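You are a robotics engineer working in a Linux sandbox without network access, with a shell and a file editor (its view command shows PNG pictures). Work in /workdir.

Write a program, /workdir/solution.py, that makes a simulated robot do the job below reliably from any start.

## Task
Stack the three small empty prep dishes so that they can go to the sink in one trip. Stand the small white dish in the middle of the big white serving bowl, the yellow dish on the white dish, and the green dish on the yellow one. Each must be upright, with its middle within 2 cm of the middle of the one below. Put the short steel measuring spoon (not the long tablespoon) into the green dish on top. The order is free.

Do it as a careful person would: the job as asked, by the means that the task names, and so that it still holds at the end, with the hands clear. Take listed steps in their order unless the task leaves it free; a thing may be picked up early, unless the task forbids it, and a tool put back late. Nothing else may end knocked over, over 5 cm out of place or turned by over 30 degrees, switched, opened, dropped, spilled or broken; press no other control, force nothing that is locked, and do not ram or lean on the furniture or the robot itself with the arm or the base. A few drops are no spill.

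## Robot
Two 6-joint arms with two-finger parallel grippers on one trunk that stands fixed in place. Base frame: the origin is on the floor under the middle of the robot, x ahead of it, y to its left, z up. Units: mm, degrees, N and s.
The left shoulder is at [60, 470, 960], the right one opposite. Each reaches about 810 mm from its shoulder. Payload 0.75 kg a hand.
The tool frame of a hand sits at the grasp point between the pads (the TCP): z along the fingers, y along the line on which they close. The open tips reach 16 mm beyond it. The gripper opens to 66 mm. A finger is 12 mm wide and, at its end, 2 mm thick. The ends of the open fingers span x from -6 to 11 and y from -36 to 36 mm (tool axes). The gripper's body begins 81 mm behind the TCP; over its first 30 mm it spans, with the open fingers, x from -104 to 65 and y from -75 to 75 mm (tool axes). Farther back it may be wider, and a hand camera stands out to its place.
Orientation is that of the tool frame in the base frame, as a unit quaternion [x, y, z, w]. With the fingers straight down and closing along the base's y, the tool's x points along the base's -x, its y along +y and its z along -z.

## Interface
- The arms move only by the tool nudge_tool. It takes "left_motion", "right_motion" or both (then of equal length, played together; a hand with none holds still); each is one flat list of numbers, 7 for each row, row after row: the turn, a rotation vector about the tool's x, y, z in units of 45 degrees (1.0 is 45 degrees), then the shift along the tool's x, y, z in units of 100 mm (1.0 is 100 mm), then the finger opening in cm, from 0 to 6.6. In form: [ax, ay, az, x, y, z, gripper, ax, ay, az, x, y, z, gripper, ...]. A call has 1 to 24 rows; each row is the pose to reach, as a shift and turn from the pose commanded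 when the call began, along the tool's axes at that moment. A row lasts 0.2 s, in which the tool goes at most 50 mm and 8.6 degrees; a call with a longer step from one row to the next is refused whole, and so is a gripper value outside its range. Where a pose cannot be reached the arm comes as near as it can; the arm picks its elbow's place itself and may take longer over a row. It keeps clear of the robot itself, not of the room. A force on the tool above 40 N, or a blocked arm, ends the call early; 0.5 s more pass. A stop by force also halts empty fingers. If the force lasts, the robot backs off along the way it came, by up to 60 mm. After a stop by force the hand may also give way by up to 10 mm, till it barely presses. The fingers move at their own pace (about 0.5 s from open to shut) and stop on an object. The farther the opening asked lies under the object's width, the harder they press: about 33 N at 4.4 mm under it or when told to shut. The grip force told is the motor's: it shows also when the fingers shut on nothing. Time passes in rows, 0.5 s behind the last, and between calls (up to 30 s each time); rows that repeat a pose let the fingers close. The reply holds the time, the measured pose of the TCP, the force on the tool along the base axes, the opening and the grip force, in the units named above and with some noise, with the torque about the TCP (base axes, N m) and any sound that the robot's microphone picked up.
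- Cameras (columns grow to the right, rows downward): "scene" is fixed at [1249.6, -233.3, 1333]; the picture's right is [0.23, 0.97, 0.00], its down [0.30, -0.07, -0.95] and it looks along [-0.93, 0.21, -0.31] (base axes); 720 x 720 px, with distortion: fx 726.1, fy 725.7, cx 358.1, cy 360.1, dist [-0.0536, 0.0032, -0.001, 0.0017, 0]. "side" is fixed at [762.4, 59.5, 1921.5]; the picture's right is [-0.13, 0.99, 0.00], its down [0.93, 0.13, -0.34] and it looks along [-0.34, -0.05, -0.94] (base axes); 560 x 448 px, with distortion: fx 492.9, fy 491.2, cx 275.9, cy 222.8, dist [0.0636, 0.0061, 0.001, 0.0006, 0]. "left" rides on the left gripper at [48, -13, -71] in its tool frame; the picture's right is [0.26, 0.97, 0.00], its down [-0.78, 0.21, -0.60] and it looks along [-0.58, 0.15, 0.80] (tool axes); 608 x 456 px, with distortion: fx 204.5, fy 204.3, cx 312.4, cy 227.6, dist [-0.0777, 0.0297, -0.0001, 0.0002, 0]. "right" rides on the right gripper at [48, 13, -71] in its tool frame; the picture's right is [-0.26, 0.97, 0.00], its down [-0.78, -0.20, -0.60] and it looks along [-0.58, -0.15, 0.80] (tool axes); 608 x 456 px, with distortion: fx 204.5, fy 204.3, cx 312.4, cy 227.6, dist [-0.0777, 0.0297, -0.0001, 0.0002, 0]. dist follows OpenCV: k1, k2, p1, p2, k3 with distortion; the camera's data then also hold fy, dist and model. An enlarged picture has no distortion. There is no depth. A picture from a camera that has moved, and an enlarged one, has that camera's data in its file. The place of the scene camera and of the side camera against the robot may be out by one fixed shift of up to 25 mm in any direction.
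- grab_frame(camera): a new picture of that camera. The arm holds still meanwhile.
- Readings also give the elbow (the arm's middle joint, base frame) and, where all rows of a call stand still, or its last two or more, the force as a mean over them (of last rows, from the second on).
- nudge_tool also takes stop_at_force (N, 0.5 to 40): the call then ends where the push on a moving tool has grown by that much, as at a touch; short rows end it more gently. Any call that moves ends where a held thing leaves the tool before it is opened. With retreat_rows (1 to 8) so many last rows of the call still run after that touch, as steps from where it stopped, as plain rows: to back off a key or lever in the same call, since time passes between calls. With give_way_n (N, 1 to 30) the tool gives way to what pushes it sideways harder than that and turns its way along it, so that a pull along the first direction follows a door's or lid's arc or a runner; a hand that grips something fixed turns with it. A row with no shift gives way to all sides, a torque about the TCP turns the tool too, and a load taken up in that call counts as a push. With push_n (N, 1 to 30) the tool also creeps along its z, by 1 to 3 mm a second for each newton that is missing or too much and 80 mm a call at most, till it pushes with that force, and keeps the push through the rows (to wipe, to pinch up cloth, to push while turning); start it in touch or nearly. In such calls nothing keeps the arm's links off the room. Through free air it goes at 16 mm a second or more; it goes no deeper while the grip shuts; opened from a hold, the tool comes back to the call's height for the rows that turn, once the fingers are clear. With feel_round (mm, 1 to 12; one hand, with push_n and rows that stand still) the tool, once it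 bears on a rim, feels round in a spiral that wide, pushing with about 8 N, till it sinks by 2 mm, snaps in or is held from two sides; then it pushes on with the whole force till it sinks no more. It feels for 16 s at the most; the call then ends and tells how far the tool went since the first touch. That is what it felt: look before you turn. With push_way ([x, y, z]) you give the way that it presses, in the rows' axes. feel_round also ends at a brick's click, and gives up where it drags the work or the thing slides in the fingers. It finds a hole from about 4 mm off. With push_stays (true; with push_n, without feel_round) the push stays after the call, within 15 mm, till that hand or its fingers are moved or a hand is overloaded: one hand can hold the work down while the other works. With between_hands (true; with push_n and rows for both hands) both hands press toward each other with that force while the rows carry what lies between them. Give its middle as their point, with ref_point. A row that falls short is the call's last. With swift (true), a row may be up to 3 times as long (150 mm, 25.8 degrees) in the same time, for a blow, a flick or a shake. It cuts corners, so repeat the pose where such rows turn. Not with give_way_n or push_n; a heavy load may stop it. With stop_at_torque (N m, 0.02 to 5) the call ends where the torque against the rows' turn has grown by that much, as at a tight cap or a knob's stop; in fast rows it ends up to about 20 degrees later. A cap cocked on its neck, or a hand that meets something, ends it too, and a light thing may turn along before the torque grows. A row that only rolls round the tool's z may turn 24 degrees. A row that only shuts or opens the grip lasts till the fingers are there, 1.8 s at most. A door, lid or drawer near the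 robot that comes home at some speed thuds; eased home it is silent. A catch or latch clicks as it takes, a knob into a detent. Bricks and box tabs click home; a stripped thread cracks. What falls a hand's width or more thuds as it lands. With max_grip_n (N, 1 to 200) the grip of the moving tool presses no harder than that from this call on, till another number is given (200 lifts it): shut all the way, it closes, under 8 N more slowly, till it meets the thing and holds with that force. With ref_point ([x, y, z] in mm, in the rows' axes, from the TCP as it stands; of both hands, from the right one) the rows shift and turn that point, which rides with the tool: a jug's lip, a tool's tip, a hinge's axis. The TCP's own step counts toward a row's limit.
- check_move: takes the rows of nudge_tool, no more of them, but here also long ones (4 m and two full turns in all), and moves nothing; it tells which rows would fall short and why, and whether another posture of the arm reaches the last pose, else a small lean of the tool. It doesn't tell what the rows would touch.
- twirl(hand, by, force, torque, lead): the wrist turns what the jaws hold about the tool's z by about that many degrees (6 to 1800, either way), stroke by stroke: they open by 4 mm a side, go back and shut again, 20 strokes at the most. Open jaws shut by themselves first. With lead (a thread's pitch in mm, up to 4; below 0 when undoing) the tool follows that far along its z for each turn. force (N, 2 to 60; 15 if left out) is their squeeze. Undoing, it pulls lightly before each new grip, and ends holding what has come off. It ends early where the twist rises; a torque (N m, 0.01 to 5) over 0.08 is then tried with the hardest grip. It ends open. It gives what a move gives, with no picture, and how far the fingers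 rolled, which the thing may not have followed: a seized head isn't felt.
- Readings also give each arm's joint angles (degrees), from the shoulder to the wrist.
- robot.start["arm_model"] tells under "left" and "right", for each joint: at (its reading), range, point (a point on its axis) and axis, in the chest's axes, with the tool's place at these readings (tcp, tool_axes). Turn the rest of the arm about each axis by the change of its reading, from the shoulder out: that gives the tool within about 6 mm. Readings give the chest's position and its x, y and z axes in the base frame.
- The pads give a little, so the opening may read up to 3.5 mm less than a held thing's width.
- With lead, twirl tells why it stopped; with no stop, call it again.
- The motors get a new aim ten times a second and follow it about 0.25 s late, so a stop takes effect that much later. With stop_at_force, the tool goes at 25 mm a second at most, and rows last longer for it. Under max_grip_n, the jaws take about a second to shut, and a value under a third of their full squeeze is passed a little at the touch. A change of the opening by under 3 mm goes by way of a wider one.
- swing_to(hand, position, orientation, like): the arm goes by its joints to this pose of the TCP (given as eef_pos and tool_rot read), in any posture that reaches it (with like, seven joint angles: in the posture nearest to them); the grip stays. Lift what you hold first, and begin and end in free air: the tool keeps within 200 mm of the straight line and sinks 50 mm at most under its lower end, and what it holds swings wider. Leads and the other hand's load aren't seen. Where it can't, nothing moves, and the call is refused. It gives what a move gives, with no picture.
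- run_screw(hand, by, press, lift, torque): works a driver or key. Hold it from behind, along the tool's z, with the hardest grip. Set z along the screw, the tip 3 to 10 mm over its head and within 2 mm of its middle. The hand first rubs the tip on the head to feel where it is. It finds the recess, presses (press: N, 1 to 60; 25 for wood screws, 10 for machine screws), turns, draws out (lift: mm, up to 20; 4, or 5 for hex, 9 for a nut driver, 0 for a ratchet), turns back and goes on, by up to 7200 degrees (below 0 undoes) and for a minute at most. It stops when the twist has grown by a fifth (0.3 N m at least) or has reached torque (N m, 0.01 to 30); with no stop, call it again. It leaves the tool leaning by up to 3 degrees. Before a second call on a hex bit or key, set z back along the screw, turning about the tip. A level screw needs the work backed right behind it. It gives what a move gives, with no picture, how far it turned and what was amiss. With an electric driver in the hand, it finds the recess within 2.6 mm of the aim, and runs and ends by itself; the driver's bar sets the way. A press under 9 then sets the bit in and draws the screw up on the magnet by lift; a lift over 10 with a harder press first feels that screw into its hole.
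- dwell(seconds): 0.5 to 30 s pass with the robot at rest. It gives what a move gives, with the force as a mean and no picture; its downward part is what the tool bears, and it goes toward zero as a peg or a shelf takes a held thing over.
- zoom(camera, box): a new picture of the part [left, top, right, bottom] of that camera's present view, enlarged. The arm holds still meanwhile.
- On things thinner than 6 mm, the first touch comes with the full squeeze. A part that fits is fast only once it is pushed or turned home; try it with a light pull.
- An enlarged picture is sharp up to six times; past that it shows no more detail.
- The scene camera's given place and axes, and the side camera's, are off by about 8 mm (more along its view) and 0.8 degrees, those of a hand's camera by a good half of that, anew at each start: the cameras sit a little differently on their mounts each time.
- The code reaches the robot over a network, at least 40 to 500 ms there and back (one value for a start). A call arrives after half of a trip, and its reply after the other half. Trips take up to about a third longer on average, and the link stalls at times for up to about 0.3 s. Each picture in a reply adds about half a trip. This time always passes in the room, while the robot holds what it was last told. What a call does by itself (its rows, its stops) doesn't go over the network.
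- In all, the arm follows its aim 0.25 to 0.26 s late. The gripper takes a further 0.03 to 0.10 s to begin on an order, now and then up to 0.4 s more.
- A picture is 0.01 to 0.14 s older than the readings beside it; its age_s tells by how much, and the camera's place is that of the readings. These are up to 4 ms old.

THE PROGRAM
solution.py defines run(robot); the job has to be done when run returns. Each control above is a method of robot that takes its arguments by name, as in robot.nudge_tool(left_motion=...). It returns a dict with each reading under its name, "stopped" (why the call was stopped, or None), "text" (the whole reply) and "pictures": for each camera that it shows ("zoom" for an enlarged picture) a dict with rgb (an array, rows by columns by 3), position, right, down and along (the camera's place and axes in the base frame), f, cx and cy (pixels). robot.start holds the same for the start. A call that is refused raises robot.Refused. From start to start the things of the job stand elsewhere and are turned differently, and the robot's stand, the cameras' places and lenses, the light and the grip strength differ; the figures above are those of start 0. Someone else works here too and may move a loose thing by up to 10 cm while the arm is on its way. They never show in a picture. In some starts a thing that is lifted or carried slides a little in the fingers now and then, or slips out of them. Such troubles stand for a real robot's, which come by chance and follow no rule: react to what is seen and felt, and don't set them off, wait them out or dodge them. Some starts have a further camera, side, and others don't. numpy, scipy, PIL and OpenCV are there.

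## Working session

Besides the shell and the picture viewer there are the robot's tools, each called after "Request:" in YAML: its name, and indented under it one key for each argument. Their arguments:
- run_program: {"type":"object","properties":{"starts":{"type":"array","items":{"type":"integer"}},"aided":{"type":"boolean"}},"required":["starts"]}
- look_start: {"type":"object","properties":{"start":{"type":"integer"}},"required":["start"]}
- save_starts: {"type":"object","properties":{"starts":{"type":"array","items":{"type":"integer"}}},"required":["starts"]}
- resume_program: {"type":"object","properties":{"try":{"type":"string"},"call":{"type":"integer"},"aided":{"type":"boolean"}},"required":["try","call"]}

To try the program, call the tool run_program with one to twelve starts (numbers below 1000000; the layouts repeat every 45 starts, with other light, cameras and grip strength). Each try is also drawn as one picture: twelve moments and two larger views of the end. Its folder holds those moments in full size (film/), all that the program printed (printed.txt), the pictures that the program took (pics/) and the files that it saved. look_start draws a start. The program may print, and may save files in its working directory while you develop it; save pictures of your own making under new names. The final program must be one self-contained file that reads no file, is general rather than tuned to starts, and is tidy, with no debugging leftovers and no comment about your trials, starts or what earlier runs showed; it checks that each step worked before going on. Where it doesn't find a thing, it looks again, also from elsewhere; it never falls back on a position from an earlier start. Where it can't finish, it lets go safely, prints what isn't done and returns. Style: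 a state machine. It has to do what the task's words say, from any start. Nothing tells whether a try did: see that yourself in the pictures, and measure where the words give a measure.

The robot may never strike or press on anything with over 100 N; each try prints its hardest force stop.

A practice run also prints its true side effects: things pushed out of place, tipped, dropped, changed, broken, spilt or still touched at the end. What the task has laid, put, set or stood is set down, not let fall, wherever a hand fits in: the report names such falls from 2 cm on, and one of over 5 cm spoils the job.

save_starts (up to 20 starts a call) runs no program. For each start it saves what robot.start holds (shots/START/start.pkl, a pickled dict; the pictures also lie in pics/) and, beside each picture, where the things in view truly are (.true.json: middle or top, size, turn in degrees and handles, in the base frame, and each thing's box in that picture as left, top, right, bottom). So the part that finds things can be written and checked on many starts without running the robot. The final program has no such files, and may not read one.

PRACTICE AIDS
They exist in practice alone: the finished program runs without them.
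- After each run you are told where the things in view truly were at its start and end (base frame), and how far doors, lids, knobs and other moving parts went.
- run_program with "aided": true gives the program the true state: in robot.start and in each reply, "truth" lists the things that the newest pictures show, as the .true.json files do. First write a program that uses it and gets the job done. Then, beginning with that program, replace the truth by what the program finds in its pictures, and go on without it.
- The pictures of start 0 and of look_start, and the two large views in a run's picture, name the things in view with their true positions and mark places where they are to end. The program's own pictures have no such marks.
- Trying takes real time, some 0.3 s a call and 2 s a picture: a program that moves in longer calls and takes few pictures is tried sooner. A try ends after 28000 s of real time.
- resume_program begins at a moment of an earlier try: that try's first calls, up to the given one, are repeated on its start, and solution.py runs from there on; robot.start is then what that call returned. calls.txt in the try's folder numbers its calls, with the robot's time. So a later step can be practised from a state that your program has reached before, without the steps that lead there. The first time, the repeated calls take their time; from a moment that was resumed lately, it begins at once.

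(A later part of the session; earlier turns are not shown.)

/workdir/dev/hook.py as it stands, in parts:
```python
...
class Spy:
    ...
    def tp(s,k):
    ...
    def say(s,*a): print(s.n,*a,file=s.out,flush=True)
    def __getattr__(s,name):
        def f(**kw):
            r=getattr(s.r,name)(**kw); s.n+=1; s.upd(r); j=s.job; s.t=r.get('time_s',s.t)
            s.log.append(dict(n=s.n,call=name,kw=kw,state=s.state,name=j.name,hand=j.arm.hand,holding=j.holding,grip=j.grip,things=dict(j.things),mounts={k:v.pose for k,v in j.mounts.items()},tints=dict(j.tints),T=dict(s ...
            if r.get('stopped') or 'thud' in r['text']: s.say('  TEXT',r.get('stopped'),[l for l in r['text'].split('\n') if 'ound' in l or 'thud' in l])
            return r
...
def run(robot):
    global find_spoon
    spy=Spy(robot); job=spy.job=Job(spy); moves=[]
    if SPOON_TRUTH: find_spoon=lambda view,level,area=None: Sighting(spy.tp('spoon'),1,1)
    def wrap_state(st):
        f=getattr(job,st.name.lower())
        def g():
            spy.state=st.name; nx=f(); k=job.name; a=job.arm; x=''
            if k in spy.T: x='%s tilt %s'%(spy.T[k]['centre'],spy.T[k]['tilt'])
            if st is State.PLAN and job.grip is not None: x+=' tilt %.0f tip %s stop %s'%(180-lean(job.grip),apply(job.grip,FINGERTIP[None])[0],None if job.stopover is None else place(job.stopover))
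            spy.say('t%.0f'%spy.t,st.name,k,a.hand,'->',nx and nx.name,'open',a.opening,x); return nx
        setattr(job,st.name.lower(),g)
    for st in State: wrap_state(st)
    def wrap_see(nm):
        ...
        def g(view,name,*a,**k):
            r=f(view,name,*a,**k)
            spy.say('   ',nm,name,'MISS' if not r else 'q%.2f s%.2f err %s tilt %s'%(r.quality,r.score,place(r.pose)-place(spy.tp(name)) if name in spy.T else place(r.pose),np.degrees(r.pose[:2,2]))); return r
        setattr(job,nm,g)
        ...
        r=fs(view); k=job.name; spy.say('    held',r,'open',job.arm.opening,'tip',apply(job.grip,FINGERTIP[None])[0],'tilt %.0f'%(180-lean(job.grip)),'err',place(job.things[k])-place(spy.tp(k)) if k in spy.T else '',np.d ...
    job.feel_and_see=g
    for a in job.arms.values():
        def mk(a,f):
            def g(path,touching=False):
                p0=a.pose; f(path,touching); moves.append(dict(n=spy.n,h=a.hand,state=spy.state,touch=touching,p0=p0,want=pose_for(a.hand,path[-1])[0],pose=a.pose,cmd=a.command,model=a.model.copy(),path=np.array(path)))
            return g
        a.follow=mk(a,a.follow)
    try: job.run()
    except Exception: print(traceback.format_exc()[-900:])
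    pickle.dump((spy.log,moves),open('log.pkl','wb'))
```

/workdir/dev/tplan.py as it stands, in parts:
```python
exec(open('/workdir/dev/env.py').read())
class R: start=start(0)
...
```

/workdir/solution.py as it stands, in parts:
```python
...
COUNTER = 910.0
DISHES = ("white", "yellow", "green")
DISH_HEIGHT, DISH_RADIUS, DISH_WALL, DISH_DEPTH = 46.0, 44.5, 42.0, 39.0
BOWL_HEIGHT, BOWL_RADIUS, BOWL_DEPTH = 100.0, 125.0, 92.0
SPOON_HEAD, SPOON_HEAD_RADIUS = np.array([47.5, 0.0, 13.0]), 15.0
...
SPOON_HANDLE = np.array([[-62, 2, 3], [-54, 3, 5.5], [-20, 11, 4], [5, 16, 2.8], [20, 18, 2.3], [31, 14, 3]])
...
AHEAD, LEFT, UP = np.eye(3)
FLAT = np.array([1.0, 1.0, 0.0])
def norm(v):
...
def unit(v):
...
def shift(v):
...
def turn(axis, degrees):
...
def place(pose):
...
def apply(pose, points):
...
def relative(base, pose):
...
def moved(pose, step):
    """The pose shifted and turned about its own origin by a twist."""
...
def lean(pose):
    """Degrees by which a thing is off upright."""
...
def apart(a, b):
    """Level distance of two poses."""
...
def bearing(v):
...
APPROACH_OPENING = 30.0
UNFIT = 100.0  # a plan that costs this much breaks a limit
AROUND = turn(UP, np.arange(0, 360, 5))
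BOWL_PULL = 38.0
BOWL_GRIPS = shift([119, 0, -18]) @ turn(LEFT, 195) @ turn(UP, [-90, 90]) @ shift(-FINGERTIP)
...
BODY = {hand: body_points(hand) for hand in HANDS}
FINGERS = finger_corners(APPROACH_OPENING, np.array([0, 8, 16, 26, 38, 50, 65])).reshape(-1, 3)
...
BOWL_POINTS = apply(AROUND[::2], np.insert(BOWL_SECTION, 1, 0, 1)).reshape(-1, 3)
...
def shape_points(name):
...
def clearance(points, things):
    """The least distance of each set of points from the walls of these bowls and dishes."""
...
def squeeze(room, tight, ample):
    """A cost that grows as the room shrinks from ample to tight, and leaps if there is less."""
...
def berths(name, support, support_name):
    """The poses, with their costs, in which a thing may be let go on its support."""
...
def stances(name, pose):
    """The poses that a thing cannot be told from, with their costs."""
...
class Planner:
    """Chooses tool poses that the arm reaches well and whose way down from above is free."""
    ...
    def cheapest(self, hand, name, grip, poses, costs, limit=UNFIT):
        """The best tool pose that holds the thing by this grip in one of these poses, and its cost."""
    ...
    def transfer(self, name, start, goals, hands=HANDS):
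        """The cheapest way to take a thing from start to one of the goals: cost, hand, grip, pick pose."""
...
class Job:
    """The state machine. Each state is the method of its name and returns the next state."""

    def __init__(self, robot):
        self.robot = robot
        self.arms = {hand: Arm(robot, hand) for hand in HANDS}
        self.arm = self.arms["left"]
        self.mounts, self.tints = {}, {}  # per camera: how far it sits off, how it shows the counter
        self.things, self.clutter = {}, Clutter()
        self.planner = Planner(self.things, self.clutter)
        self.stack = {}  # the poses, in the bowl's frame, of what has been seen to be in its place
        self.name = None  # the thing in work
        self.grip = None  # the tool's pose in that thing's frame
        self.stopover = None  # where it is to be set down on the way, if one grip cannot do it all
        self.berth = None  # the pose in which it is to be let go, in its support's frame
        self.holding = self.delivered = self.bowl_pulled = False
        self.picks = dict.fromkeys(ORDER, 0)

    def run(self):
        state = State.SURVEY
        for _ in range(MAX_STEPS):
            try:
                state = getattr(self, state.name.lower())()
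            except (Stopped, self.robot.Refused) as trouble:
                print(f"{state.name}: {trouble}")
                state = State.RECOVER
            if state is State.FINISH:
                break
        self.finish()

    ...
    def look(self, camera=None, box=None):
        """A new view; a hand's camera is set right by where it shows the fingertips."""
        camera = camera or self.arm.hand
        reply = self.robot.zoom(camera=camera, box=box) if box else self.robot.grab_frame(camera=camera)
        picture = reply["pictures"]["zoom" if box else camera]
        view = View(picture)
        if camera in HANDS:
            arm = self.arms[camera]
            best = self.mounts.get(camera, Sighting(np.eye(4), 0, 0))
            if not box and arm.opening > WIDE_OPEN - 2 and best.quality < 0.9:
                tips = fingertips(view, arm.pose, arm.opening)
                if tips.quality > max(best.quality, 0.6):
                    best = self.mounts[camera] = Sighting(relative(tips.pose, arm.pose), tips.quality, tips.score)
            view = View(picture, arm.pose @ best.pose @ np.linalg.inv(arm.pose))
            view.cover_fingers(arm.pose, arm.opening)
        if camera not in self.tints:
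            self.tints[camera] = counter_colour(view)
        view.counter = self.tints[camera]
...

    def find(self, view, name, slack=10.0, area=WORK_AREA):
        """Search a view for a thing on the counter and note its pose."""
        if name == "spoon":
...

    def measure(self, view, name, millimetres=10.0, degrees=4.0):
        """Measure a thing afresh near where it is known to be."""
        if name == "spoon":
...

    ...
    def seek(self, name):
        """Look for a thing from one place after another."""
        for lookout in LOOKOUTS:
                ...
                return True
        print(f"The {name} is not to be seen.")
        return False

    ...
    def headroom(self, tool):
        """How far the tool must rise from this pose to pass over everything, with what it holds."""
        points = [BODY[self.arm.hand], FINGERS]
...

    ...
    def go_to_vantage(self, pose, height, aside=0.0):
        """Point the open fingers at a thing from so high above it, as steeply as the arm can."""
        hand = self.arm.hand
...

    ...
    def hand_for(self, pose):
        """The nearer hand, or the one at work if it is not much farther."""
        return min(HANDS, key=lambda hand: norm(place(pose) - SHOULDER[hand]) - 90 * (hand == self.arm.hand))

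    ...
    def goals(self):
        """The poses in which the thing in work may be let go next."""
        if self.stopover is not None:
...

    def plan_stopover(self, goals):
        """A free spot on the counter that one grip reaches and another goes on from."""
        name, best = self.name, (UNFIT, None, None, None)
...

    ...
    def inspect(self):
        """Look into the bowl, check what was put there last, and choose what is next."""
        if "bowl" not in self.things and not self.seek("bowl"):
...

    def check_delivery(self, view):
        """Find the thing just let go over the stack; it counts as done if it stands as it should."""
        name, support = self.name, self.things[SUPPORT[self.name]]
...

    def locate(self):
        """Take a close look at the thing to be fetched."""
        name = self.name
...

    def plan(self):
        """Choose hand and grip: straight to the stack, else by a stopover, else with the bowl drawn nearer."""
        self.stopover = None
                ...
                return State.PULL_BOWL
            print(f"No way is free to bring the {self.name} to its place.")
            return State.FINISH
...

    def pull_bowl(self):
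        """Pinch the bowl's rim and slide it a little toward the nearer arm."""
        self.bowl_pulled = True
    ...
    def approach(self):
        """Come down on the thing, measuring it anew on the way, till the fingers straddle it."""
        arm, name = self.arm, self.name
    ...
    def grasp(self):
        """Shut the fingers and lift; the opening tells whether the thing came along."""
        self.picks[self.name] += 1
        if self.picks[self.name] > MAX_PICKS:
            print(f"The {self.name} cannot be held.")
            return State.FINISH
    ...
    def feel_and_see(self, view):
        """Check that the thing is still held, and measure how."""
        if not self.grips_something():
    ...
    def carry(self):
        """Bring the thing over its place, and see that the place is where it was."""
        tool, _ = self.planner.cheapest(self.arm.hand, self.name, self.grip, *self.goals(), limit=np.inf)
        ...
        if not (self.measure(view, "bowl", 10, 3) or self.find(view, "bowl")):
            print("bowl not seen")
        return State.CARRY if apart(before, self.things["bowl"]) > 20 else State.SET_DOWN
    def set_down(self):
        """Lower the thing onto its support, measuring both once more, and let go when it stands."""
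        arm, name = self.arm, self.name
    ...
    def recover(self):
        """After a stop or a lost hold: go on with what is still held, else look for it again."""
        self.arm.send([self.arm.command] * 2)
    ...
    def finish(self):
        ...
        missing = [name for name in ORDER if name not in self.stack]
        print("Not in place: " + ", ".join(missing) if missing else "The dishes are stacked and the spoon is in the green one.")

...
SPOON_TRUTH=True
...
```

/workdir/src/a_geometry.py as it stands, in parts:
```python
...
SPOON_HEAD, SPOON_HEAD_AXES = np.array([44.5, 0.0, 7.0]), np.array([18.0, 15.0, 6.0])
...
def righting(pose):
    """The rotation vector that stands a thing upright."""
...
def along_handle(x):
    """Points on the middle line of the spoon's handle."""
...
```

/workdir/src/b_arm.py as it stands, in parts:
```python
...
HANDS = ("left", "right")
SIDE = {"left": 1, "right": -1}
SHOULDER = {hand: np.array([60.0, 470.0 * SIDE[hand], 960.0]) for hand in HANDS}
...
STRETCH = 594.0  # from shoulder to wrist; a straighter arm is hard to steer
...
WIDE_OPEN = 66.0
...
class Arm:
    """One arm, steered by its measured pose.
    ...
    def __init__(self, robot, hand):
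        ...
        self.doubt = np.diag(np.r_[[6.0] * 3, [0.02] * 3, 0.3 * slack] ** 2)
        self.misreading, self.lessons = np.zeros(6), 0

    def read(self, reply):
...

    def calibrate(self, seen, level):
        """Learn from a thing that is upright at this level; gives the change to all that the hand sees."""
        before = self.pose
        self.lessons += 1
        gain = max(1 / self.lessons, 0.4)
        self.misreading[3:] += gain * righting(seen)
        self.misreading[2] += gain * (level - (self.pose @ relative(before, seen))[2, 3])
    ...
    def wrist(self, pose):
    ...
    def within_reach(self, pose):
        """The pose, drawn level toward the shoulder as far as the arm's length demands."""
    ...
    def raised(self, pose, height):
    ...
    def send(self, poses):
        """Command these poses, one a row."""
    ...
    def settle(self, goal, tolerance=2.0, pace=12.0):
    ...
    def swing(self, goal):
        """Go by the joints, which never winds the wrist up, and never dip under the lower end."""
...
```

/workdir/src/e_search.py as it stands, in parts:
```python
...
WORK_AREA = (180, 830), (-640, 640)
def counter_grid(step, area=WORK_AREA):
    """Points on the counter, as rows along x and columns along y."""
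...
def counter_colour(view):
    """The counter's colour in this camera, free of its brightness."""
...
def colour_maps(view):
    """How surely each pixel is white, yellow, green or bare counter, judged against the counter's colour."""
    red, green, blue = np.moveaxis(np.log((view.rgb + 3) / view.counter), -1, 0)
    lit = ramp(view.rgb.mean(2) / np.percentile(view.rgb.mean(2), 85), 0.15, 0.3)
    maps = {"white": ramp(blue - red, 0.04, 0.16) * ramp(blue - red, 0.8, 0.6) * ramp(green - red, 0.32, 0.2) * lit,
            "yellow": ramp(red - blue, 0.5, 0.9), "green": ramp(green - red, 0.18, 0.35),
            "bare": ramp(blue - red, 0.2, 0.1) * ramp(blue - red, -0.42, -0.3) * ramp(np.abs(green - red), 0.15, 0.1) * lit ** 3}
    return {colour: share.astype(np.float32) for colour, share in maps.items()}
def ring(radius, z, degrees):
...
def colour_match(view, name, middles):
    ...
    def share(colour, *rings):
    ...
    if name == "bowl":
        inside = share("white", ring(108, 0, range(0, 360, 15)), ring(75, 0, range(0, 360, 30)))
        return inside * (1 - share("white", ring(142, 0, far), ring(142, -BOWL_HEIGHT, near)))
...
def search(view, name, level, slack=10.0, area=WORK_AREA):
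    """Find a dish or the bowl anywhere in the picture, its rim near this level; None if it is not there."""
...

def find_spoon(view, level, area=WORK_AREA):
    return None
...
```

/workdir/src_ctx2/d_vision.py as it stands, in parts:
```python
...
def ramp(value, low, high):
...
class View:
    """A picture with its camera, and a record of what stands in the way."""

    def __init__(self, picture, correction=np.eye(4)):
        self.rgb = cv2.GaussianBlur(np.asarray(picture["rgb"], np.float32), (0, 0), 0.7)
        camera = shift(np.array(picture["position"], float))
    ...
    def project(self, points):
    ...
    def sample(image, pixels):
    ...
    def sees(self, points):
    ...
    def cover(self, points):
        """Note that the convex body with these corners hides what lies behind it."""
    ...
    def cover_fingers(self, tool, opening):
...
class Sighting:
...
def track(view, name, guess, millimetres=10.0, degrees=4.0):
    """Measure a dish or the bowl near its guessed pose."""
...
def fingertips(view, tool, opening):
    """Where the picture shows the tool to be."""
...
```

```bash
cd /workdir && python - <<'E'
s=open('src/e_search.py').read()
i=s.index('def find_spoon')
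s=s[:i]+'''STATIONS = np.r_[np.arange(-56.0, 23, 6), -76, -86, -96]  # along the handle, and where a longer one would go on
SURROUNDINGS = np.vstack([SPOON_HEAD - 26 * AROUND[9:64:6, :3, 0]] + [along_handle(STATIONS[:12:2]) + side * LEFT for side in (-13, 13)])


def spoon_match(view, poses):
    """How well the picture shows a spoon in each of these poses, for its head and for its handle.

    Steel is bluer than the counter, and brighter or darker as it happens to mirror.
    """
    eye = place(relative(poses, view.camera))[:, None]

    def probe(points):
        world = apply(poses, points + 0 * eye)
        colours = np.log(view.sample(view.rgb, view.project(world)) + 8)
        return colours[..., 2] - colours[..., 0], colours.mean(-1), view.sees(world)

    def contrast(inner, outer):
        return inner[0] - outer[0], np.abs(inner[1] - outer[1]), inner[2] & outer[2]

    def mean(values, seen):
        return (values * seen).sum(1) / np.maximum(seen.sum(1), 0.7 * seen.shape[1])

    sight = unit((eye - SPOON_HEAD) / SPOON_HEAD_AXES)
    sideways = unit(np.cross(sight, AHEAD))
    cos, sin = AROUND[::4, :2, 0].T[..., None]
    rim = SPOON_HEAD_AXES * (cos * sideways + sin * np.cross(sight, sideways))
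    outer = probe(SPOON_HEAD + rim + 3 * unit(rim))
    blue, bright, seen = contrast(probe(SPOON_HEAD + rim - 3 * unit(rim)), outer)
    filled = contrast(probe(SPOON_HEAD + 0.4 * rim), outer)[0]
    head = mean(0.35 * np.tanh(blue / 0.15) + 0.15 * np.tanh(bright / 0.2) + 0.5 * np.tanh(filled / 0.2), seen)

    line = along_handle(STATIONS)
    across = unit(np.cross(eye - line, AHEAD)) * (np.interp(STATIONS, *SPOON_HANDLE.T[::2]) + 3)[:, None]
    middle = probe(line)
    blue, bright, seen = np.minimum(contrast(middle, probe(line - across)), contrast(middle, probe(line + across)))
    ridge = np.tanh(np.maximum(blue, -0.02) / 0.08 + bright / 0.2)
    return head, mean(ridge[:, :-3], seen[:, :-3]) - 0.5 * np.maximum(mean(ridge[:, -3:], seen[:, -3:]) - 0.15, 0)


def climb(score, state, steps):
    """The state near this one that scores best, and its score."""
    moves = np.stack(np.meshgrid(*[(0, -1, 1)] * len(steps)), -1).reshape(-1, len(steps)) * steps
    for scale in np.geomspace(1, 0.25, 7):
        scores = score(state + scale * moves)
        state = state + scale * moves[scores.argmax()]
    return state, scores.max()


def lying_spoon(states):
    """Poses of the spoon on the counter, from the x and y of its head, its bearing and its roll."""
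    x, y, heading, roll = np.moveaxis(states, -1, 0)
    sin, cos = np.sin(np.radians(roll)), np.cos(np.radians(roll))
    height = COUNTER + np.hypot(SPOON_HEAD_AXES[1] * sin, SPOON_HEAD[2] * cos)
    return (shift(np.stack([x, y, height], -1)) @ turn(UP, heading) @ turn(LEFT, -4 * np.minimum(1 - cos, 1))
            @ turn(AHEAD, roll) @ shift(-SPOON_HEAD))


def find_spoon(view, area=WORK_AREA):
    """Find the short spoon: a bluish oval on bare counter, with a handle of the right length."""
    grid = counter_grid(2, area) + SPOON_HEAD[2] * UP
    pixels, seen, bare = view.project(grid), view.sees(grid), colour_maps(view)["bare"]
    colours = np.log(view.sample(view.rgb, pixels) + 8)
    blue = cv2.GaussianBlur(colours[..., 2] - colours[..., 0], (0, 0), 3)
    round_about = np.sort([np.roll(blue, np.round(15 * way).astype(int), (0, 1)) for way in AROUND[::6, :2, 0]], 0)
    clear = cv2.blur(view.sample(bare, pixels) * seen, (41, 41)) / (cv2.blur(1.0 * seen, (41, 41)) + 0.05)
    blob = (blue - round_about[-4]) * seen * ramp(clear, 0.3, 0.6)
    peaks = (blob == cv2.dilate(blob, np.ones((13, 13)))) & (blob > 0.04)

    def score(states):
        poses = lying_spoon(states)
        points = apply(poses, SURROUNDINGS)
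        in_view = view.sees(points)
        alone = ramp((view.sample(bare, view.project(points)) * in_view).sum(1) / (in_view.sum(1) + 1), 0.4, 0.8)
        return np.sqrt(np.maximum(spoon_match(view, poses), 0.01).prod(0)) * (0.3 + 0.7 * alone) - 0.04 * (1 - poses[:, 2, 2])

    found = []
    for x, y, _ in grid[peaks][np.argsort(-blob[peaks])][:10]:
        states = np.array([[x, y, heading, roll] for heading in range(0, 360, 3) for roll in (0, -50, 50, 180)])
        state, quality = climb(score, states[score(states).argmax()], np.array([2.5, 2.5, 2.5, 15]))
        found += [Sighting(lying_spoon(state), quality, quality)] * int(quality > 0.5)
    return max(found, key=lambda seen: seen.score, default=None)


class Clutter:
    """A map of where the counter is bare (0), taken up (1) or not seen yet (NaN)."""
    STEP = 5

    def __init__(self):
        self.grid = counter_grid(self.STEP)
        self.taken = np.full(self.grid.shape[:2], np.nan, np.float32)

    def add(self, view):
        grey = np.log(view.rgb.mean(2) + 8)
        wiry = ramp(np.abs(grey - cv2.GaussianBlur(grey, (0, 0), 2)), 0.04, 0.08)
        taken = cv2.dilate(np.maximum(1 - colour_maps(view)["bare"], wiry), np.ones((3, 3)))
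        seen = view.sees(self.grid) & (norm(self.grid - view.eye) < 650)
        self.taken = np.fmin(self.taken, np.where(seen, view.sample(taken, view.project(self.grid)), np.nan))

    def crowded(self, radius, unseen):
        """For each cell, the worst within so many mm."""
        disc = cv2.getStructuringElement(cv2.MORPH_ELLIPSE, (2 * int(radius / self.STEP) + 1,) * 2)
        return cv2.dilate(cv2.blur(np.nan_to_num(self.taken, nan=unseen), (3, 3)), disc)

    def under(self, points):
        """How likely each set of points is to meet something that lies on the counter."""
        cells = np.clip((points - self.grid[0, 0])[..., :2] / self.STEP + 0.5, 0, np.array(self.taken.shape) - 1).astype(int)
        return (self.crowded(10, 0.3)[cells[..., 0], cells[..., 1]] * ramp(points[..., 2] - COUNTER, 80, 55)).max(-1)

    def free_spots(self, radius):
        return self.grid[self.crowded(radius, 1.0) < 0.5]


'''
s=s.replace('''    lit = ramp(view.rgb.mean(2) / np.percentile(view.rgb.mean(2), 85), 0.15, 0.3)
    maps = {"white": ramp(blue - red, 0.04, 0.16) * ramp(blue - red, 0.8, 0.6) * ramp(green - red, 0.32, 0.2) * lit,
''','''    light = view.rgb.mean(2) / np.percentile(view.rgb.mean(2), 85)
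    white = ramp(blue - red, 0.04, 0.16) * ramp(blue - red, 0.8, 0.6) * ramp(green - red, 0.32, 0.2)
    maps = {"white": white * ramp(light, 0.15, 0.3), "bowl": white * ramp(light, 0.45, 0.65),
''').replace("* lit ** 3}","* ramp(light, 0.25, 0.4)}").replace('''inside = share("white", ring(108''','''inside = share("bowl", ring(108''')
open('src/e_search.py','w').write(s)
E
cat > src/f_job.py <<'E'
# --------------------------------------------------------------------------------------------- job

ORDER = DISHES + ("spoon",)
SUPPORT = dict(zip(ORDER, ("bowl",) + DISHES))
RESTING_LEVEL = {"bowl": COUNTER + BOWL_HEIGHT, "spoon": COUNTER, **dict.fromkeys(DISHES, COUNTER + DISH_HEIGHT)}
# Places of the left hand, mirrored for the right: position, bearing and tilt.
LOOKOUTS = (([290, 290, 1250], -15, 15), ([380, 170, 1200], -35, 25), ([330, 430, 1250], 5, 20), ([250, 220, 1230], -40, 0))
PARKING = ([270, 440, 1240], 0, 10)
GOOD_FIT = 0.45
HOVER = 40.0
MAX_PICKS, MAX_STEPS = 7, 160


class State(Enum):
    SURVEY = auto()
    INSPECT = auto()
    LOCATE = auto()
    PLAN = auto()
    PULL_BOWL = auto()
    APPROACH = auto()
    GRASP = auto()
    CARRY = auto()
    SET_DOWN = auto()
    RECOVER = auto()
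    FINISH = auto()


def tool_pose(position, heading, tilt):
    return shift(np.array(position, float)) @ turn(UP, heading) @ turn(LEFT, 180 - tilt)


def around(pose, radius):
    return tuple((middle - radius, middle + radius) for middle in place(pose)[:2])


class Job:
    """The state machine. Each state is the method of its name and returns the next state."""

    def __init__(self, robot):
        self.robot = robot
        self.arms = {hand: Arm(robot, hand) for hand in HANDS}
        self.arm = self.arms["left"]
        self.mounts, self.tints = {}, {}  # per camera: how far it sits off, how it shows the counter
        self.things, self.clutter = {}, Clutter()
        self.planner = Planner(self.arms, self.things, self.clutter)
        self.stack = {}  # the poses, in the bowl's frame, of what has been seen to be in its place
        self.name = None  # the thing in work
        self.origin = None  # where it was picked up
        self.grip = None  # the tool's pose in that thing's frame
        self.stopover = None  # where it is to be set down on the counter, if it cannot go straight to the stack
        self.berth = None  # the pose in which it is to be let go, in its support's frame
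        self.holding = self.delivered = self.bowl_pulled = False
        self.picks = dict.fromkeys(ORDER, 0)

    def run(self):
        state = State.SURVEY
        for _ in range(MAX_STEPS):
            try:
                state = getattr(self, state.name.lower())()
            except (Stopped, self.robot.Refused) as trouble:
                print(f"{state.name}: {trouble}")
                self.holding &= "left the tool" not in str(trouble)
                state = State.RECOVER
            if state is State.FINISH:
                break
        self.finish()

    # ---- seeing

    def look(self, camera=None):
        """A new view; a hand's camera is set right by where it shows the fingertips."""
        camera = camera or self.arm.hand
        picture = self.robot.grab_frame(camera=camera)["pictures"][camera]
        view = View(picture)
        if camera in HANDS:
            arm = self.arms[camera]
            best = self.mounts.get(camera, Sighting(np.eye(4), 0, 0))
            if arm.opening > WIDE_OPEN - 2 and best.quality < 0.9:
                tips = fingertips(view, arm.reading, arm.opening)
                if tips.quality > max(best.quality, 0.6):
                    best = self.mounts[camera] = Sighting(relative(tips.pose, arm.reading), tips.quality, tips.score)
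            view = View(picture, arm.pose @ best.pose @ np.linalg.inv(arm.reading), arm)
            view.cover_fingers(arm.pose, arm.opening)
        if camera not in self.tints:
            self.tints[camera] = counter_colour(view)
        view.counter = self.tints[camera]
        return view

    def find(self, view, name, area=WORK_AREA):
        """Search a view for a thing on the counter and note its pose."""
        if name == "spoon":
            seen = find_spoon(view, area)
        else:
            seen = search(view, name, RESTING_LEVEL[name], 10 if view.arm else 20, area)
        return seen and self.note(view, name, seen)

    def measure(self, view, name, millimetres=10.0, degrees=4.0):
        """Measure a thing afresh near where it is known to be."""
        if name == "spoon":
            return self.find(view, name, around(self.things[name], 110))
        seen = track(view, name, self.things[name], millimetres, degrees)
        return self.note(view, name, seen) if seen.quality > GOOD_FIT else None

    def note(self, view, name, seen):
        """Take in a sighting. What stands on the counter is upright, and so tells how the arm misreads its pose."""
        if name != "spoon" and lean(seen.pose) < 10:
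            in_bowl = name != "bowl" and "bowl" in self.things and apart(seen.pose, self.things["bowl"]) < 100
            if view.arm and not in_bowl and abs(seen.pose[2, 3] - RESTING_LEVEL[name]) < 25:
                size = (BOWL_RADIUS if name == "bowl" else DISH_RADIUS) / norm(place(seen.pose) - view.eye)
                change = view.arm.calibrate(seen.pose, RESTING_LEVEL[name], seen.quality * size ** 2)
                view.camera, seen.pose = change @ view.camera, change @ seen.pose
            seen.pose = moved(seen.pose, np.r_[0, 0, 0, righting(seen.pose)])
        self.put(name, seen.pose)
        return seen

    def put(self, name, pose):
        self.things[name] = pose
        if name == "bowl":
            self.things.update({stacked: pose @ local for stacked, local in self.stack.items()})

    def seek(self, name):
        """Look for a thing from one place after another."""
        for lookout in LOOKOUTS:
            for hand in sorted(HANDS, key=lambda hand: hand != self.arm.hand):
                self.use(hand)
                self.go_to(lookout)
                if self.find(self.look(), name):
                    return True
        if self.find(self.look("scene"), name):
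            return True
        print(f"The {name} is not to be seen.")
        return False

    # ---- moving

    def headroom(self, tool):
        """How far the tool must rise from this pose to pass over everything, with what it holds."""
        points = [BODY[self.arm.hand], FINGERS]
        if self.holding:
            points.append(apply(np.linalg.inv(self.grip), shape_points(self.name)))
        tops = [pose[2, 3] + 40 * (name == "spoon") for name, pose in self.things.items() if name != self.name or not self.holding]
        return max(tops + [COUNTER + BOWL_HEIGHT]) + 20 - apply(tool, np.vstack(points))[:, 2].min()

    def above(self, tool, at_least=0.0):
        return self.arm.raised(tool, max(self.headroom(tool), at_least))

    def rise(self):
        height = self.headroom(self.arm.pose)
        if height > 3:
            self.arm.line(*self.arm.raised(self.arm.pose, np.linspace(0, height + 3, 5)[1:]))

    def travel(self, goal, jaws=None):
        self.rise()
        self.arm.jaws = self.arm.jaws if jaws is None else jaws
        self.arm.swing(goal)

    def go_to(self, station):
        (x, y, z), heading, tilt = station
        side = SIDE[self.arm.hand]
        self.travel(self.arm.within_reach(tool_pose([x, y * side, z], heading * side, tilt)), WIDE_OPEN)

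    def go_to_vantage(self, pose, height, aside=0.0):
        """Point the open fingers at a thing from so high above it, as steeply as the arm can."""
        for tilt in range(15, 61, 3):
            tool = tool_pose(place(pose), bearing(place(pose) - self.arm.shoulder) + aside, tilt)
            tool = tool @ shift(-UP * height / np.cos(np.radians(tilt)))
            if norm(self.arm.wrist(tool)) < STRETCH - 25:
                break
        self.travel(self.above(tool), WIDE_OPEN)

    def use(self, hand):
        """Work with this hand from now on, the other one out of its way."""
        if hand != self.arm.hand:
            self.go_to(PARKING)
            self.arm = self.arms[hand]

    def hand_for(self, pose):
        """The nearer hand, or the one at work if it is not much farther."""
        return min(HANDS, key=lambda hand: norm(place(pose) - SHOULDER[hand]) - 90 * (hand == self.arm.hand))

    def touch_counter(self, tool):
        """Lower the fingertips to where the counter should be, and on till they stall on it."""
        self.arm.line(self.arm.raised(tool, 12.0), tool, pace=7, touching=True)
        for _ in range(3):
            before = self.arm.pose
            self.arm.line(shift(-5 * UP) @ before, pace=3, touching=True)
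            if before[2, 3] - self.arm.pose[2, 3] < 2.5:
                break

    def grips_something(self):
        return 1.8 < self.arm.opening < 16

    def let_go(self):
        """Open and withdraw: from a dish upward, from the spoon backward, lest a finger under it lift it."""
        self.arm.grip(APPROACH_OPENING if self.name != "spoon" else 22.0)
        self.holding = False
        pose = self.arm.pose
        self.arm.line(pose @ shift(-30 * UP) if self.name == "spoon" else self.arm.raised(pose, 30.0), pace=10)
        self.rise()

    # ---- planning

    def goals(self):
        """The poses in which the thing in work may be let go next."""
        if self.stopover is not None:
            return stances(self.name, self.stopover)
        return berths(self.name, self.things[SUPPORT[self.name]], SUPPORT[self.name])

    def plan_stopover(self, goals):
        """A free spot on the counter that one grip reaches and another goes on from."""
        name, best = self.name, (UNFIT, None, None, None)
        spots = self.clutter.free_spots(80 if name == "spoon" else 60) * FLAT + RESTING_LEVEL[name] * UP
        others = [(pose, 200 if other == "bowl" else 130) for other, pose in self.things.items() if other != name]
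        spots = spots[np.all([norm((spots - place(pose)) * FLAT) > room for pose, room in others], 0)]
        for _ in range(8):
            if not len(spots):
                break
            spot = spots[np.max([norm(spots - SHOULDER[hand]) for hand in HANDS], 0).argmin()]
            spots = spots[norm(spots - spot) > 50]
            for heading in range(0, 360, 60) if name == "spoon" else [0]:
                resting = shift(spot) @ turn(UP, heading)
                onward = self.planner.transfer(name, resting, goals)[0]
                if onward < best[0]:
                    cost, *plan = self.planner.transfer(name, self.things[name], stances(name, resting))
                    if onward + cost < best[0]:
                        best, self.stopover = (onward + cost, *plan), resting
        return best

    # ---- states

    def survey(self):
        """Look over the counter with each hand and note what is where."""
        best = {}
        for hand in reversed(HANDS):
            self.arm = self.arms[hand]
            self.go_to(LOOKOUTS[0])
            view = self.look()
            for name in ("bowl",) + ORDER:
                seen = self.find(view, name)
                if seen and seen.score > best.get(name, (0, None))[0]:
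                    best[name] = seen.score, seen.pose
            self.clutter.add(view)
            if hand == "right":
                self.go_to(PARKING)
        self.things.update({name: pose for name, (_, pose) in best.items()})
        return State.INSPECT

    def inspect(self):
        """Look into the bowl, check what was put there last, and choose what is next."""
        if "bowl" not in self.things and not self.seek("bowl"):
            return State.FINISH
        self.use(self.hand_for(self.things["bowl"]))
        for aside in (0, 25, -25):
            self.go_to_vantage(self.things["bowl"], 190, aside)
            view = self.look()
            if not (self.measure(view, "bowl", 15) or self.find(view, "bowl")):
                del self.things["bowl"]
                return State.INSPECT
            self.clutter.add(view)
            if not self.delivered or self.check_delivery(view):
                break
        self.delivered = False
        self.name = next((name for name in ORDER if name not in self.stack), None)
        return State.LOCATE if self.name else State.FINISH

    def check_delivery(self, view):
        """Find the thing just let go over the stack; it counts as done if it stands as it should."""
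        name, support = self.name, self.things[SUPPORT[self.name]]
        self.things[name] = support @ self.berth
        if name != "spoon":
            if not self.measure(view, name, 8, 5):
                return False
            off = relative(support @ shift(self.berth[2, 3] * UP), self.things[name])
            if norm(place(off) * FLAT) > 13 or abs(off[2, 3]) > 14 or lean(off) > 9:
                return True
        self.stack[name] = relative(self.things["bowl"], self.things[name])
        return True

    def locate(self):
        """Take a close look at the thing to be fetched."""
        name = self.name
        if name not in self.things and not self.seek(name):
            return State.FINISH
        self.use(self.hand_for(self.things[name]))
        self.go_to_vantage(self.things[name], 170)
        view = self.look()
        found = self.measure(view, name, 15) or self.find(view, name)
        self.clutter.add(view)
        if found:
            return State.PLAN
        del self.things[name]
        return State.LOCATE

    def plan(self):
        """Choose hand and grip: straight to the stack, else by a stopover, else with the bowl drawn nearer."""
        self.stopover = None
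        goals = self.goals()
        _, hand, self.grip, pick = self.planner.transfer(self.name, self.things[self.name], goals)
        if hand is None:
            _, hand, self.grip, pick = self.plan_stopover(goals)
        if hand is None:
            if not self.stack and not self.bowl_pulled:
                return State.PULL_BOWL
            print(f"No way is free to bring the {self.name} to its place.")
            return State.FINISH
        self.use(hand)
        self.things[self.name] = pick @ np.linalg.inv(self.grip)
        return State.APPROACH

    def pull_bowl(self):
        """Pinch the bowl's rim and slide it a little toward the nearer arm."""
        self.bowl_pulled = True
        bowl = shift(place(self.things["bowl"]))
        self.use(min(HANDS, key=lambda hand: norm(place(bowl) - SHOULDER[hand])))
        arm = self.arm
        facing = bowl @ turn(UP, bearing(arm.shoulder - place(bowl)) + np.arange(-40, 41, 10))
        others = {name: pose for name, pose in self.things.items() if name != "bowl"}
        room = clearance(apply(facing @ shift(BOWL_PULL * AHEAD), BOWL_POINTS), others)
        costs = 4 * squeeze(room, 4, 20) + (np.arange(-40, 41, 10) / 20) ** 2
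        options = [(*self.planner.cheapest(arm, "bowl", grip, facing, costs), grip) for grip in BOWL_GRIPS]
        tool, _, grip = min(options, key=lambda option: option[1])
        if tool is None:
            return State.PLAN
        self.things["bowl"] = tool @ np.linalg.inv(grip)
        self.travel(self.above(tool, 60), 40.0)
        before = self.things["bowl"]
        if self.measure(self.look(), "bowl", 8, 2) and apart(before, self.things["bowl"]) < 20:
            tool = self.things["bowl"] @ grip
            arm.settle(arm.raised(tool, HOVER))
            arm.settle(tool)
            arm.grip(0.0)
            if self.grips_something():
                pull = shift(BOWL_PULL * self.things["bowl"][:3, 0] * FLAT)
                arm.line(pull @ arm.pose, pace=4, touching=True)
                self.put("bowl", pull @ self.things["bowl"])
            self.let_go()
        else:
            self.bowl_pulled = False
        return State.INSPECT

    def approach(self):
        """Come down on the thing, measuring it anew on the way, till the fingers straddle it."""
        arm, name = self.arm, self.name
        planned = self.things[name]
        self.travel(self.above(planned @ self.grip), APPROACH_OPENING)
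        for height in (HOVER + 35, HOVER) if name == "spoon" else (HOVER + 35, HOVER, 0.0):
            arm.settle(arm.raised(self.things[name] @ self.grip, height), 4.0 if height else 2.5)
            before = self.things[name]
            if not self.measure(self.look(), name, 8) and height <= HOVER:
                return State.LOCATE
            if apart(planned, self.things[name]) > 25 or (height == 0 and apart(before, self.things[name]) > 9):
                return State.LOCATE
            if name == "spoon":
                self.things[name] = self.things[name] @ turn(AHEAD, -np.degrees(np.arctan2(*self.things[name][2, 1:3])))
        if name == "spoon":
            self.touch_counter(self.things[name] @ self.grip)
        return State.GRASP

    def grasp(self):
        """Shut the fingers and lift; the opening tells whether the thing came along."""
        self.picks[self.name] += 1
        if self.picks[self.name] > MAX_PICKS:
            print(f"The {self.name} cannot be held.")
            return State.FINISH
        self.origin = self.things[self.name]
        self.arm.grip(0.0)
        if not self.grips_something() and self.name != "spoon":
            self.let_go()
            return State.LOCATE
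        self.holding = True
        self.arm.line(self.arm.raised(self.arm.pose, 25.0), pace=7)
        return State.CARRY if self.feel_and_see(self.look()) else State.RECOVER

    def feel_and_see(self, view):
        """Check that the thing is still held, and measure how."""
        if not self.grips_something() and self.name != "spoon":
            return False
        if self.name != "spoon":
            seen = track(view, self.name, self.arm.pose @ np.linalg.inv(self.grip), 6, 6)
            if seen.quality > GOOD_FIT:
                self.grip = relative(seen.pose, self.arm.pose)
        self.things[self.name] = self.arm.pose @ np.linalg.inv(self.grip)
        view.cover(apply(self.things[self.name], shape_points(self.name)))
        return True

    def carry(self):
        """Bring the thing over its place, and see that the place is where it was."""
        tool, _ = self.planner.cheapest(self.arm, self.name, self.grip, *self.goals(), limit=np.inf)
        goal = tool @ np.linalg.inv(self.grip)
        if self.stopover is not None:
            self.berth = goal
            self.travel(self.above(tool, HOVER))
            return State.SET_DOWN
        support = SUPPORT[self.name]
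        self.berth = relative(self.things[support], goal)
        over = self.above(tool, 70)
        self.travel(shift(-60 * unit(self.arm.wrist(over) * FLAT)) @ over)
        view, before = self.look(), self.things["bowl"]
        if not self.feel_and_see(view):
            return State.RECOVER
        if not (self.measure(view, "bowl", 10, 3) or self.find(view, "bowl")):
            print("bowl not seen")
        return State.CARRY if apart(before, self.things["bowl"]) > 20 else State.SET_DOWN

    def set_down(self):
        """Lower the thing onto its support, measuring both once more, and let go when it stands."""
        arm, name = self.arm, self.name
        support = SUPPORT[name] if self.stopover is None else None

        def goal():
            return (self.things[support] @ self.berth if support else self.berth) @ self.grip

        near = 45.0 if name == "spoon" else 22.0
        arm.line(self.above(goal(), near), arm.raised(goal(), near), pace=12)
        view = self.look()
        if not self.feel_and_see(view):
            return State.RECOVER
        if support:
            self.measure(view, support, 4, 2)
        arm.settle(arm.raised(goal(), near - 8), pace=5)
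        arm.line(arm.raised(goal(), 6.0), pace=6)
        arm.line(shift(-3 * UP) @ goal(), pace=3, touching=True)
        self.things[name] = goal() @ np.linalg.inv(self.grip)
        self.let_go()
        self.delivered = support is not None
        return State.INSPECT if support else State.LOCATE

    def recover(self):
        """After a stop or a lost hold: go on with what is still held, else look for it again."""
        self.arm.send([self.arm.command] * 2)
        if self.holding and (self.grips_something() or self.name == "spoon"):
            return State.CARRY
        self.let_go()
        return State.INSPECT

    def finish(self):
        self.go_to(PARKING)
        missing = [name for name in ORDER if name not in self.stack]
        print("Not in place: " + ", ".join(missing) if missing else "The dishes are stacked and the spoon is in the green one.")


def run(robot):
    Job(robot).run()
E
python - <<'E'
import os; os.chdir('/workdir')
s=open('src/b_arm.py').read()
s=s.replace("self.misreading, self.lessons = np.zeros(6), 0","self.misreading, self.trust = np.zeros(6), 0.005")
s=s.replace("def calibrate(self, seen, level):","def calibrate(self, seen, level, weight):").replace('''        before = self.pose
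        self.lessons += 1
        gain = max(1 / self.lessons, 0.4)
''','''        before, gain = self.pose, weight / (weight + self.trust)
        self.trust = min(self.trust + weight, 0.12)
''')
open('src/b_arm.py','w').write(s)
s=open('src/d_vision.py').read()
s=s.replace('''    def __init__(self, picture, correction=np.eye(4)):
''','''    def __init__(self, picture, correction=np.eye(4), arm=None):
        self.arm = arm  # that bears the camera
''')
open('src/d_vision.py','w').write(s)
s=open('dev/hook.py').read()
s=s.replace("    global find_spoon\n","").replace("    if SPOON_TRUTH: find_spoon=lambda view,level,area=None: Sighting(spy.tp('spoon'),1,1)\n","")
s=s.replace("tints=dict(j.tints),","tints=dict(j.tints),mis={h:a.misreading.copy() for h,a in j.arms.items()},berth=j.berth,")
s=s.replace('''np.degrees(r.pose[:2,2]))); return r''','''np.degrees(r.pose[:2,2]) if name!='spoon' else (round(bearing(r.pose[:3,0])),round(np.degrees(np.arctan2(*r.pose[2,1:3]))),spy.T.get('spoon',{}).get('yaw'),spy.T.get('spoon',{}).get('tilt'))),'' if not(r and view.arm) else view.arm.misreading[2:5]*[1,57.3,57.3]); return r''')
s=s.replace("    try: job.run()\n","    try: MAIN(job,spy)\n")
s+='''
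def MAIN(job,spy): job.run()
'''
open('dev/hook.py','w').write(s)
E
cat > dev/build.sh <<'E'
cd /workdir; cat src/[a-f]_*.py > solution.py
if [ "$1" = dev ]; then cat dev/hook.py >> solution.py; [ -n "$2" ] && cat dev/$2.py >> solution.py; fi
python -c "import solution"
E
cat > dev/exp_spoon.py <<'E'
def MAIN(job,spy):
    global SPOON_PINCH
    job.survey(); job.name='spoon'
    job.use('right')
    for x in (-42.,-28.,-16.):
        SPOON_PINCH=x; spy.say('PINCH',x)
        if job.locate() is not State.PLAN: continue
        P=job.things['spoon']; P=P@turn(AHEAD,-np.degrees(np.arctan2(*P[2,1:3]))); job.things['spoon']=P; job.stopover=P
        _,hand,job.grip,pick=job.planner.transfer('spoon',P,stances('spoon',P))
        job.things['spoon']=pick@np.linalg.inv(job.grip)
        try:
            if job.approach() is not State.GRASP: continue
            a=job.arm; low=a.pose
            for e in spy.log[-4:]:
                if 'right_eef_pos' in e['r']: spy.say('   z',e['r']['right_eef_pos'],e['r']['right_contact_force'])
            job.look()
            job.grasp()
            a.line(a.raised(low,1.),pace=6,touching=True); job.let_go(); spy.say('  after',spy.T['spoon'])
        except Stopped as e:
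            spy.say('STOP',e); job.holding=False; job.arm.send([job.arm.command]*2); job.let_go()
E
sh dev/build.sh dev exp_spoon
```

```text
(no output)
```

Request:
run_program:
  starts: [0,5,14]
  aided: true

```text
start 0: the program ran to its end; ended at 60 s after 29 calls; force stops 0; side effects: none; picture: runs/010_start0/film.png
truly, at the start (base frame, mm): dish of diced onion middle [354.0, 303.0, 933.0], turned 103.0 degrees; serving bowl top [460.0, -18.0, 918.0], turned -90.0 degrees; dish of chopped cilantro middle [704.0, 138.0, 933.0], turned -153.0 degrees; dish of lime juice middle [592.0, -230.0, 933.0], turned -88.0 degrees; steel measuring spoon middle [504.0, -345.0, 919.0], turned 178.0 degrees; serving bowl middle [460.0, -18.0, 960.0], turned -90.0 degrees
truly, at the end (base frame, mm): dish of diced onion middle [354.0, 303.0, 933.0], turned 103.0 degrees; serving bowl top [460.0, -18.0, 918.0], turned -90.0 degrees; dish of chopped cilantro middle [704.0, 138.0, 933.0], turned -153.0 degrees; dish of lime juice middle [592.0, -230.0, 933.0], turned -88.0 degrees; steel measuring spoon middle [504.0, -345.0, 919.0], turned 178.0 degrees; second worktop cupboard drawer middle [535.0, 585.0, 761.0], slid to 0.0 (shut 0.0, open 340.0)
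truly, parts that move: second worktop cupboard drawer slides from 0 (shut) to 340 (open) mm: 0 at the start, 0 to 0 on the way, 0 at the end

start 5: the program ran to its end; ended at 103 s after 58 calls; force stops 2, the hardest at 40 N; side effects: none; picture: runs/010_start5/film.png
truly, at the start (base frame, mm): dish of diced onion middle [311.0, 253.0, 933.0], turned 61.0 degrees; serving bowl top [369.0, -66.0, 918.0], turned -87.0 degrees; dish of chopped cilantro middle [611.0, 80.0, 933.0], turned 68.0 degrees; dish of lime juice middle [608.0, -120.0, 933.0], turned 59.0 degrees; steel measuring spoon middle [404.0, -283.0, 919.0], turned 86.0 degrees; serving bowl middle [369.0, -66.0, 960.0], turned -87.0 degrees
truly, at the end (base frame, mm): dish of diced onion middle [311.0, 253.0, 933.0], turned 61.0 degrees; serving bowl top [369.0, -66.0, 918.0], turned -87.0 degrees; dish of chopped cilantro middle [611.0, 80.0, 933.0], turned 68.0 degrees; dish of lime juice middle [608.0, -120.0, 933.0], turned 59.0 degrees; steel measuring spoon middle [392.0, -281.0, 919.0], turned 74.0 degrees; serving bowl middle [369.0, -66.0, 960.0], turned -87.0 degrees; black phone middle [678.0, -504.0, 914.0], turned -85.0 degrees; potato masher middle [560.0, 396.0, 940.0], turned -90.0 degrees

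start 14: the program ran to its end; ended at 120 s after 52 calls; force stops 1, the hardest at 40 N; side effects: none; picture: runs/010_start14/film.png
truly, at the start (base frame, mm): dish of diced onion middle [423.0, 315.0, 933.0], turned 5.0 degrees; serving bowl top [410.0, 73.0, 918.0], turned -90.0 degrees; dish of chopped cilantro middle [627.0, 207.0, 933.0], turned 120.0 degrees; dish of lime juice middle [493.0, -164.0, 933.0], turned 93.0 degrees; steel measuring spoon middle [401.0, -191.0, 919.0], turned 86.0 degrees; serving bowl middle [410.0, 73.0, 960.0], turned -90.0 degrees; third worktop cupboard drawer middle [485.0, 160.0, 761.0], slid to 0.0 (shut 0.0, open 340.0)
truly, at the end (base frame, mm): dish of diced onion middle [423.0, 315.0, 933.0], turned 5.0 degrees; serving bowl top [410.0, 73.0, 918.0], turned -90.0 degrees; dish of chopped cilantro middle [627.0, 207.0, 933.0], turned 120.0 degrees; dish of lime juice middle [493.0, -164.0, 933.0], turned 93.0 degrees; steel measuring spoon middle [413.0, -187.0, 919.0], turned 83.0 degrees; black phone middle [678.0, -204.0, 914.0], turned -85.0 degrees; serving bowl middle [410.0, 73.0, 960.0], turned -90.0 degrees; potato masher middle [560.0, 493.0, 940.0], turned -90.0 degrees; scored avocado cube middle [830.0, -241.0, 948.0], turned -177.0 degrees; scored avocado cube middle [831.0, -262.0, 952.0], turned -177.0 degrees; scored avocado cube middle [797.0, -30.0, 956.0], turned 103.0 degrees; scored avocado cube middle [792.0, -9.0, 953.0], turned 103.0 degrees; scored avocado cube middle [811.0, -48.0, 960.0], turned 103.0 degrees; scored avocado cube middle [838.0, -124.0, 956.0], turned 97.0 degrees
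truly, parts that move: third worktop cupboard drawer slides from 0 (shut) to 340 (open) mm: 0 at the start, 0 to 0 on the way, 0 at the end
```

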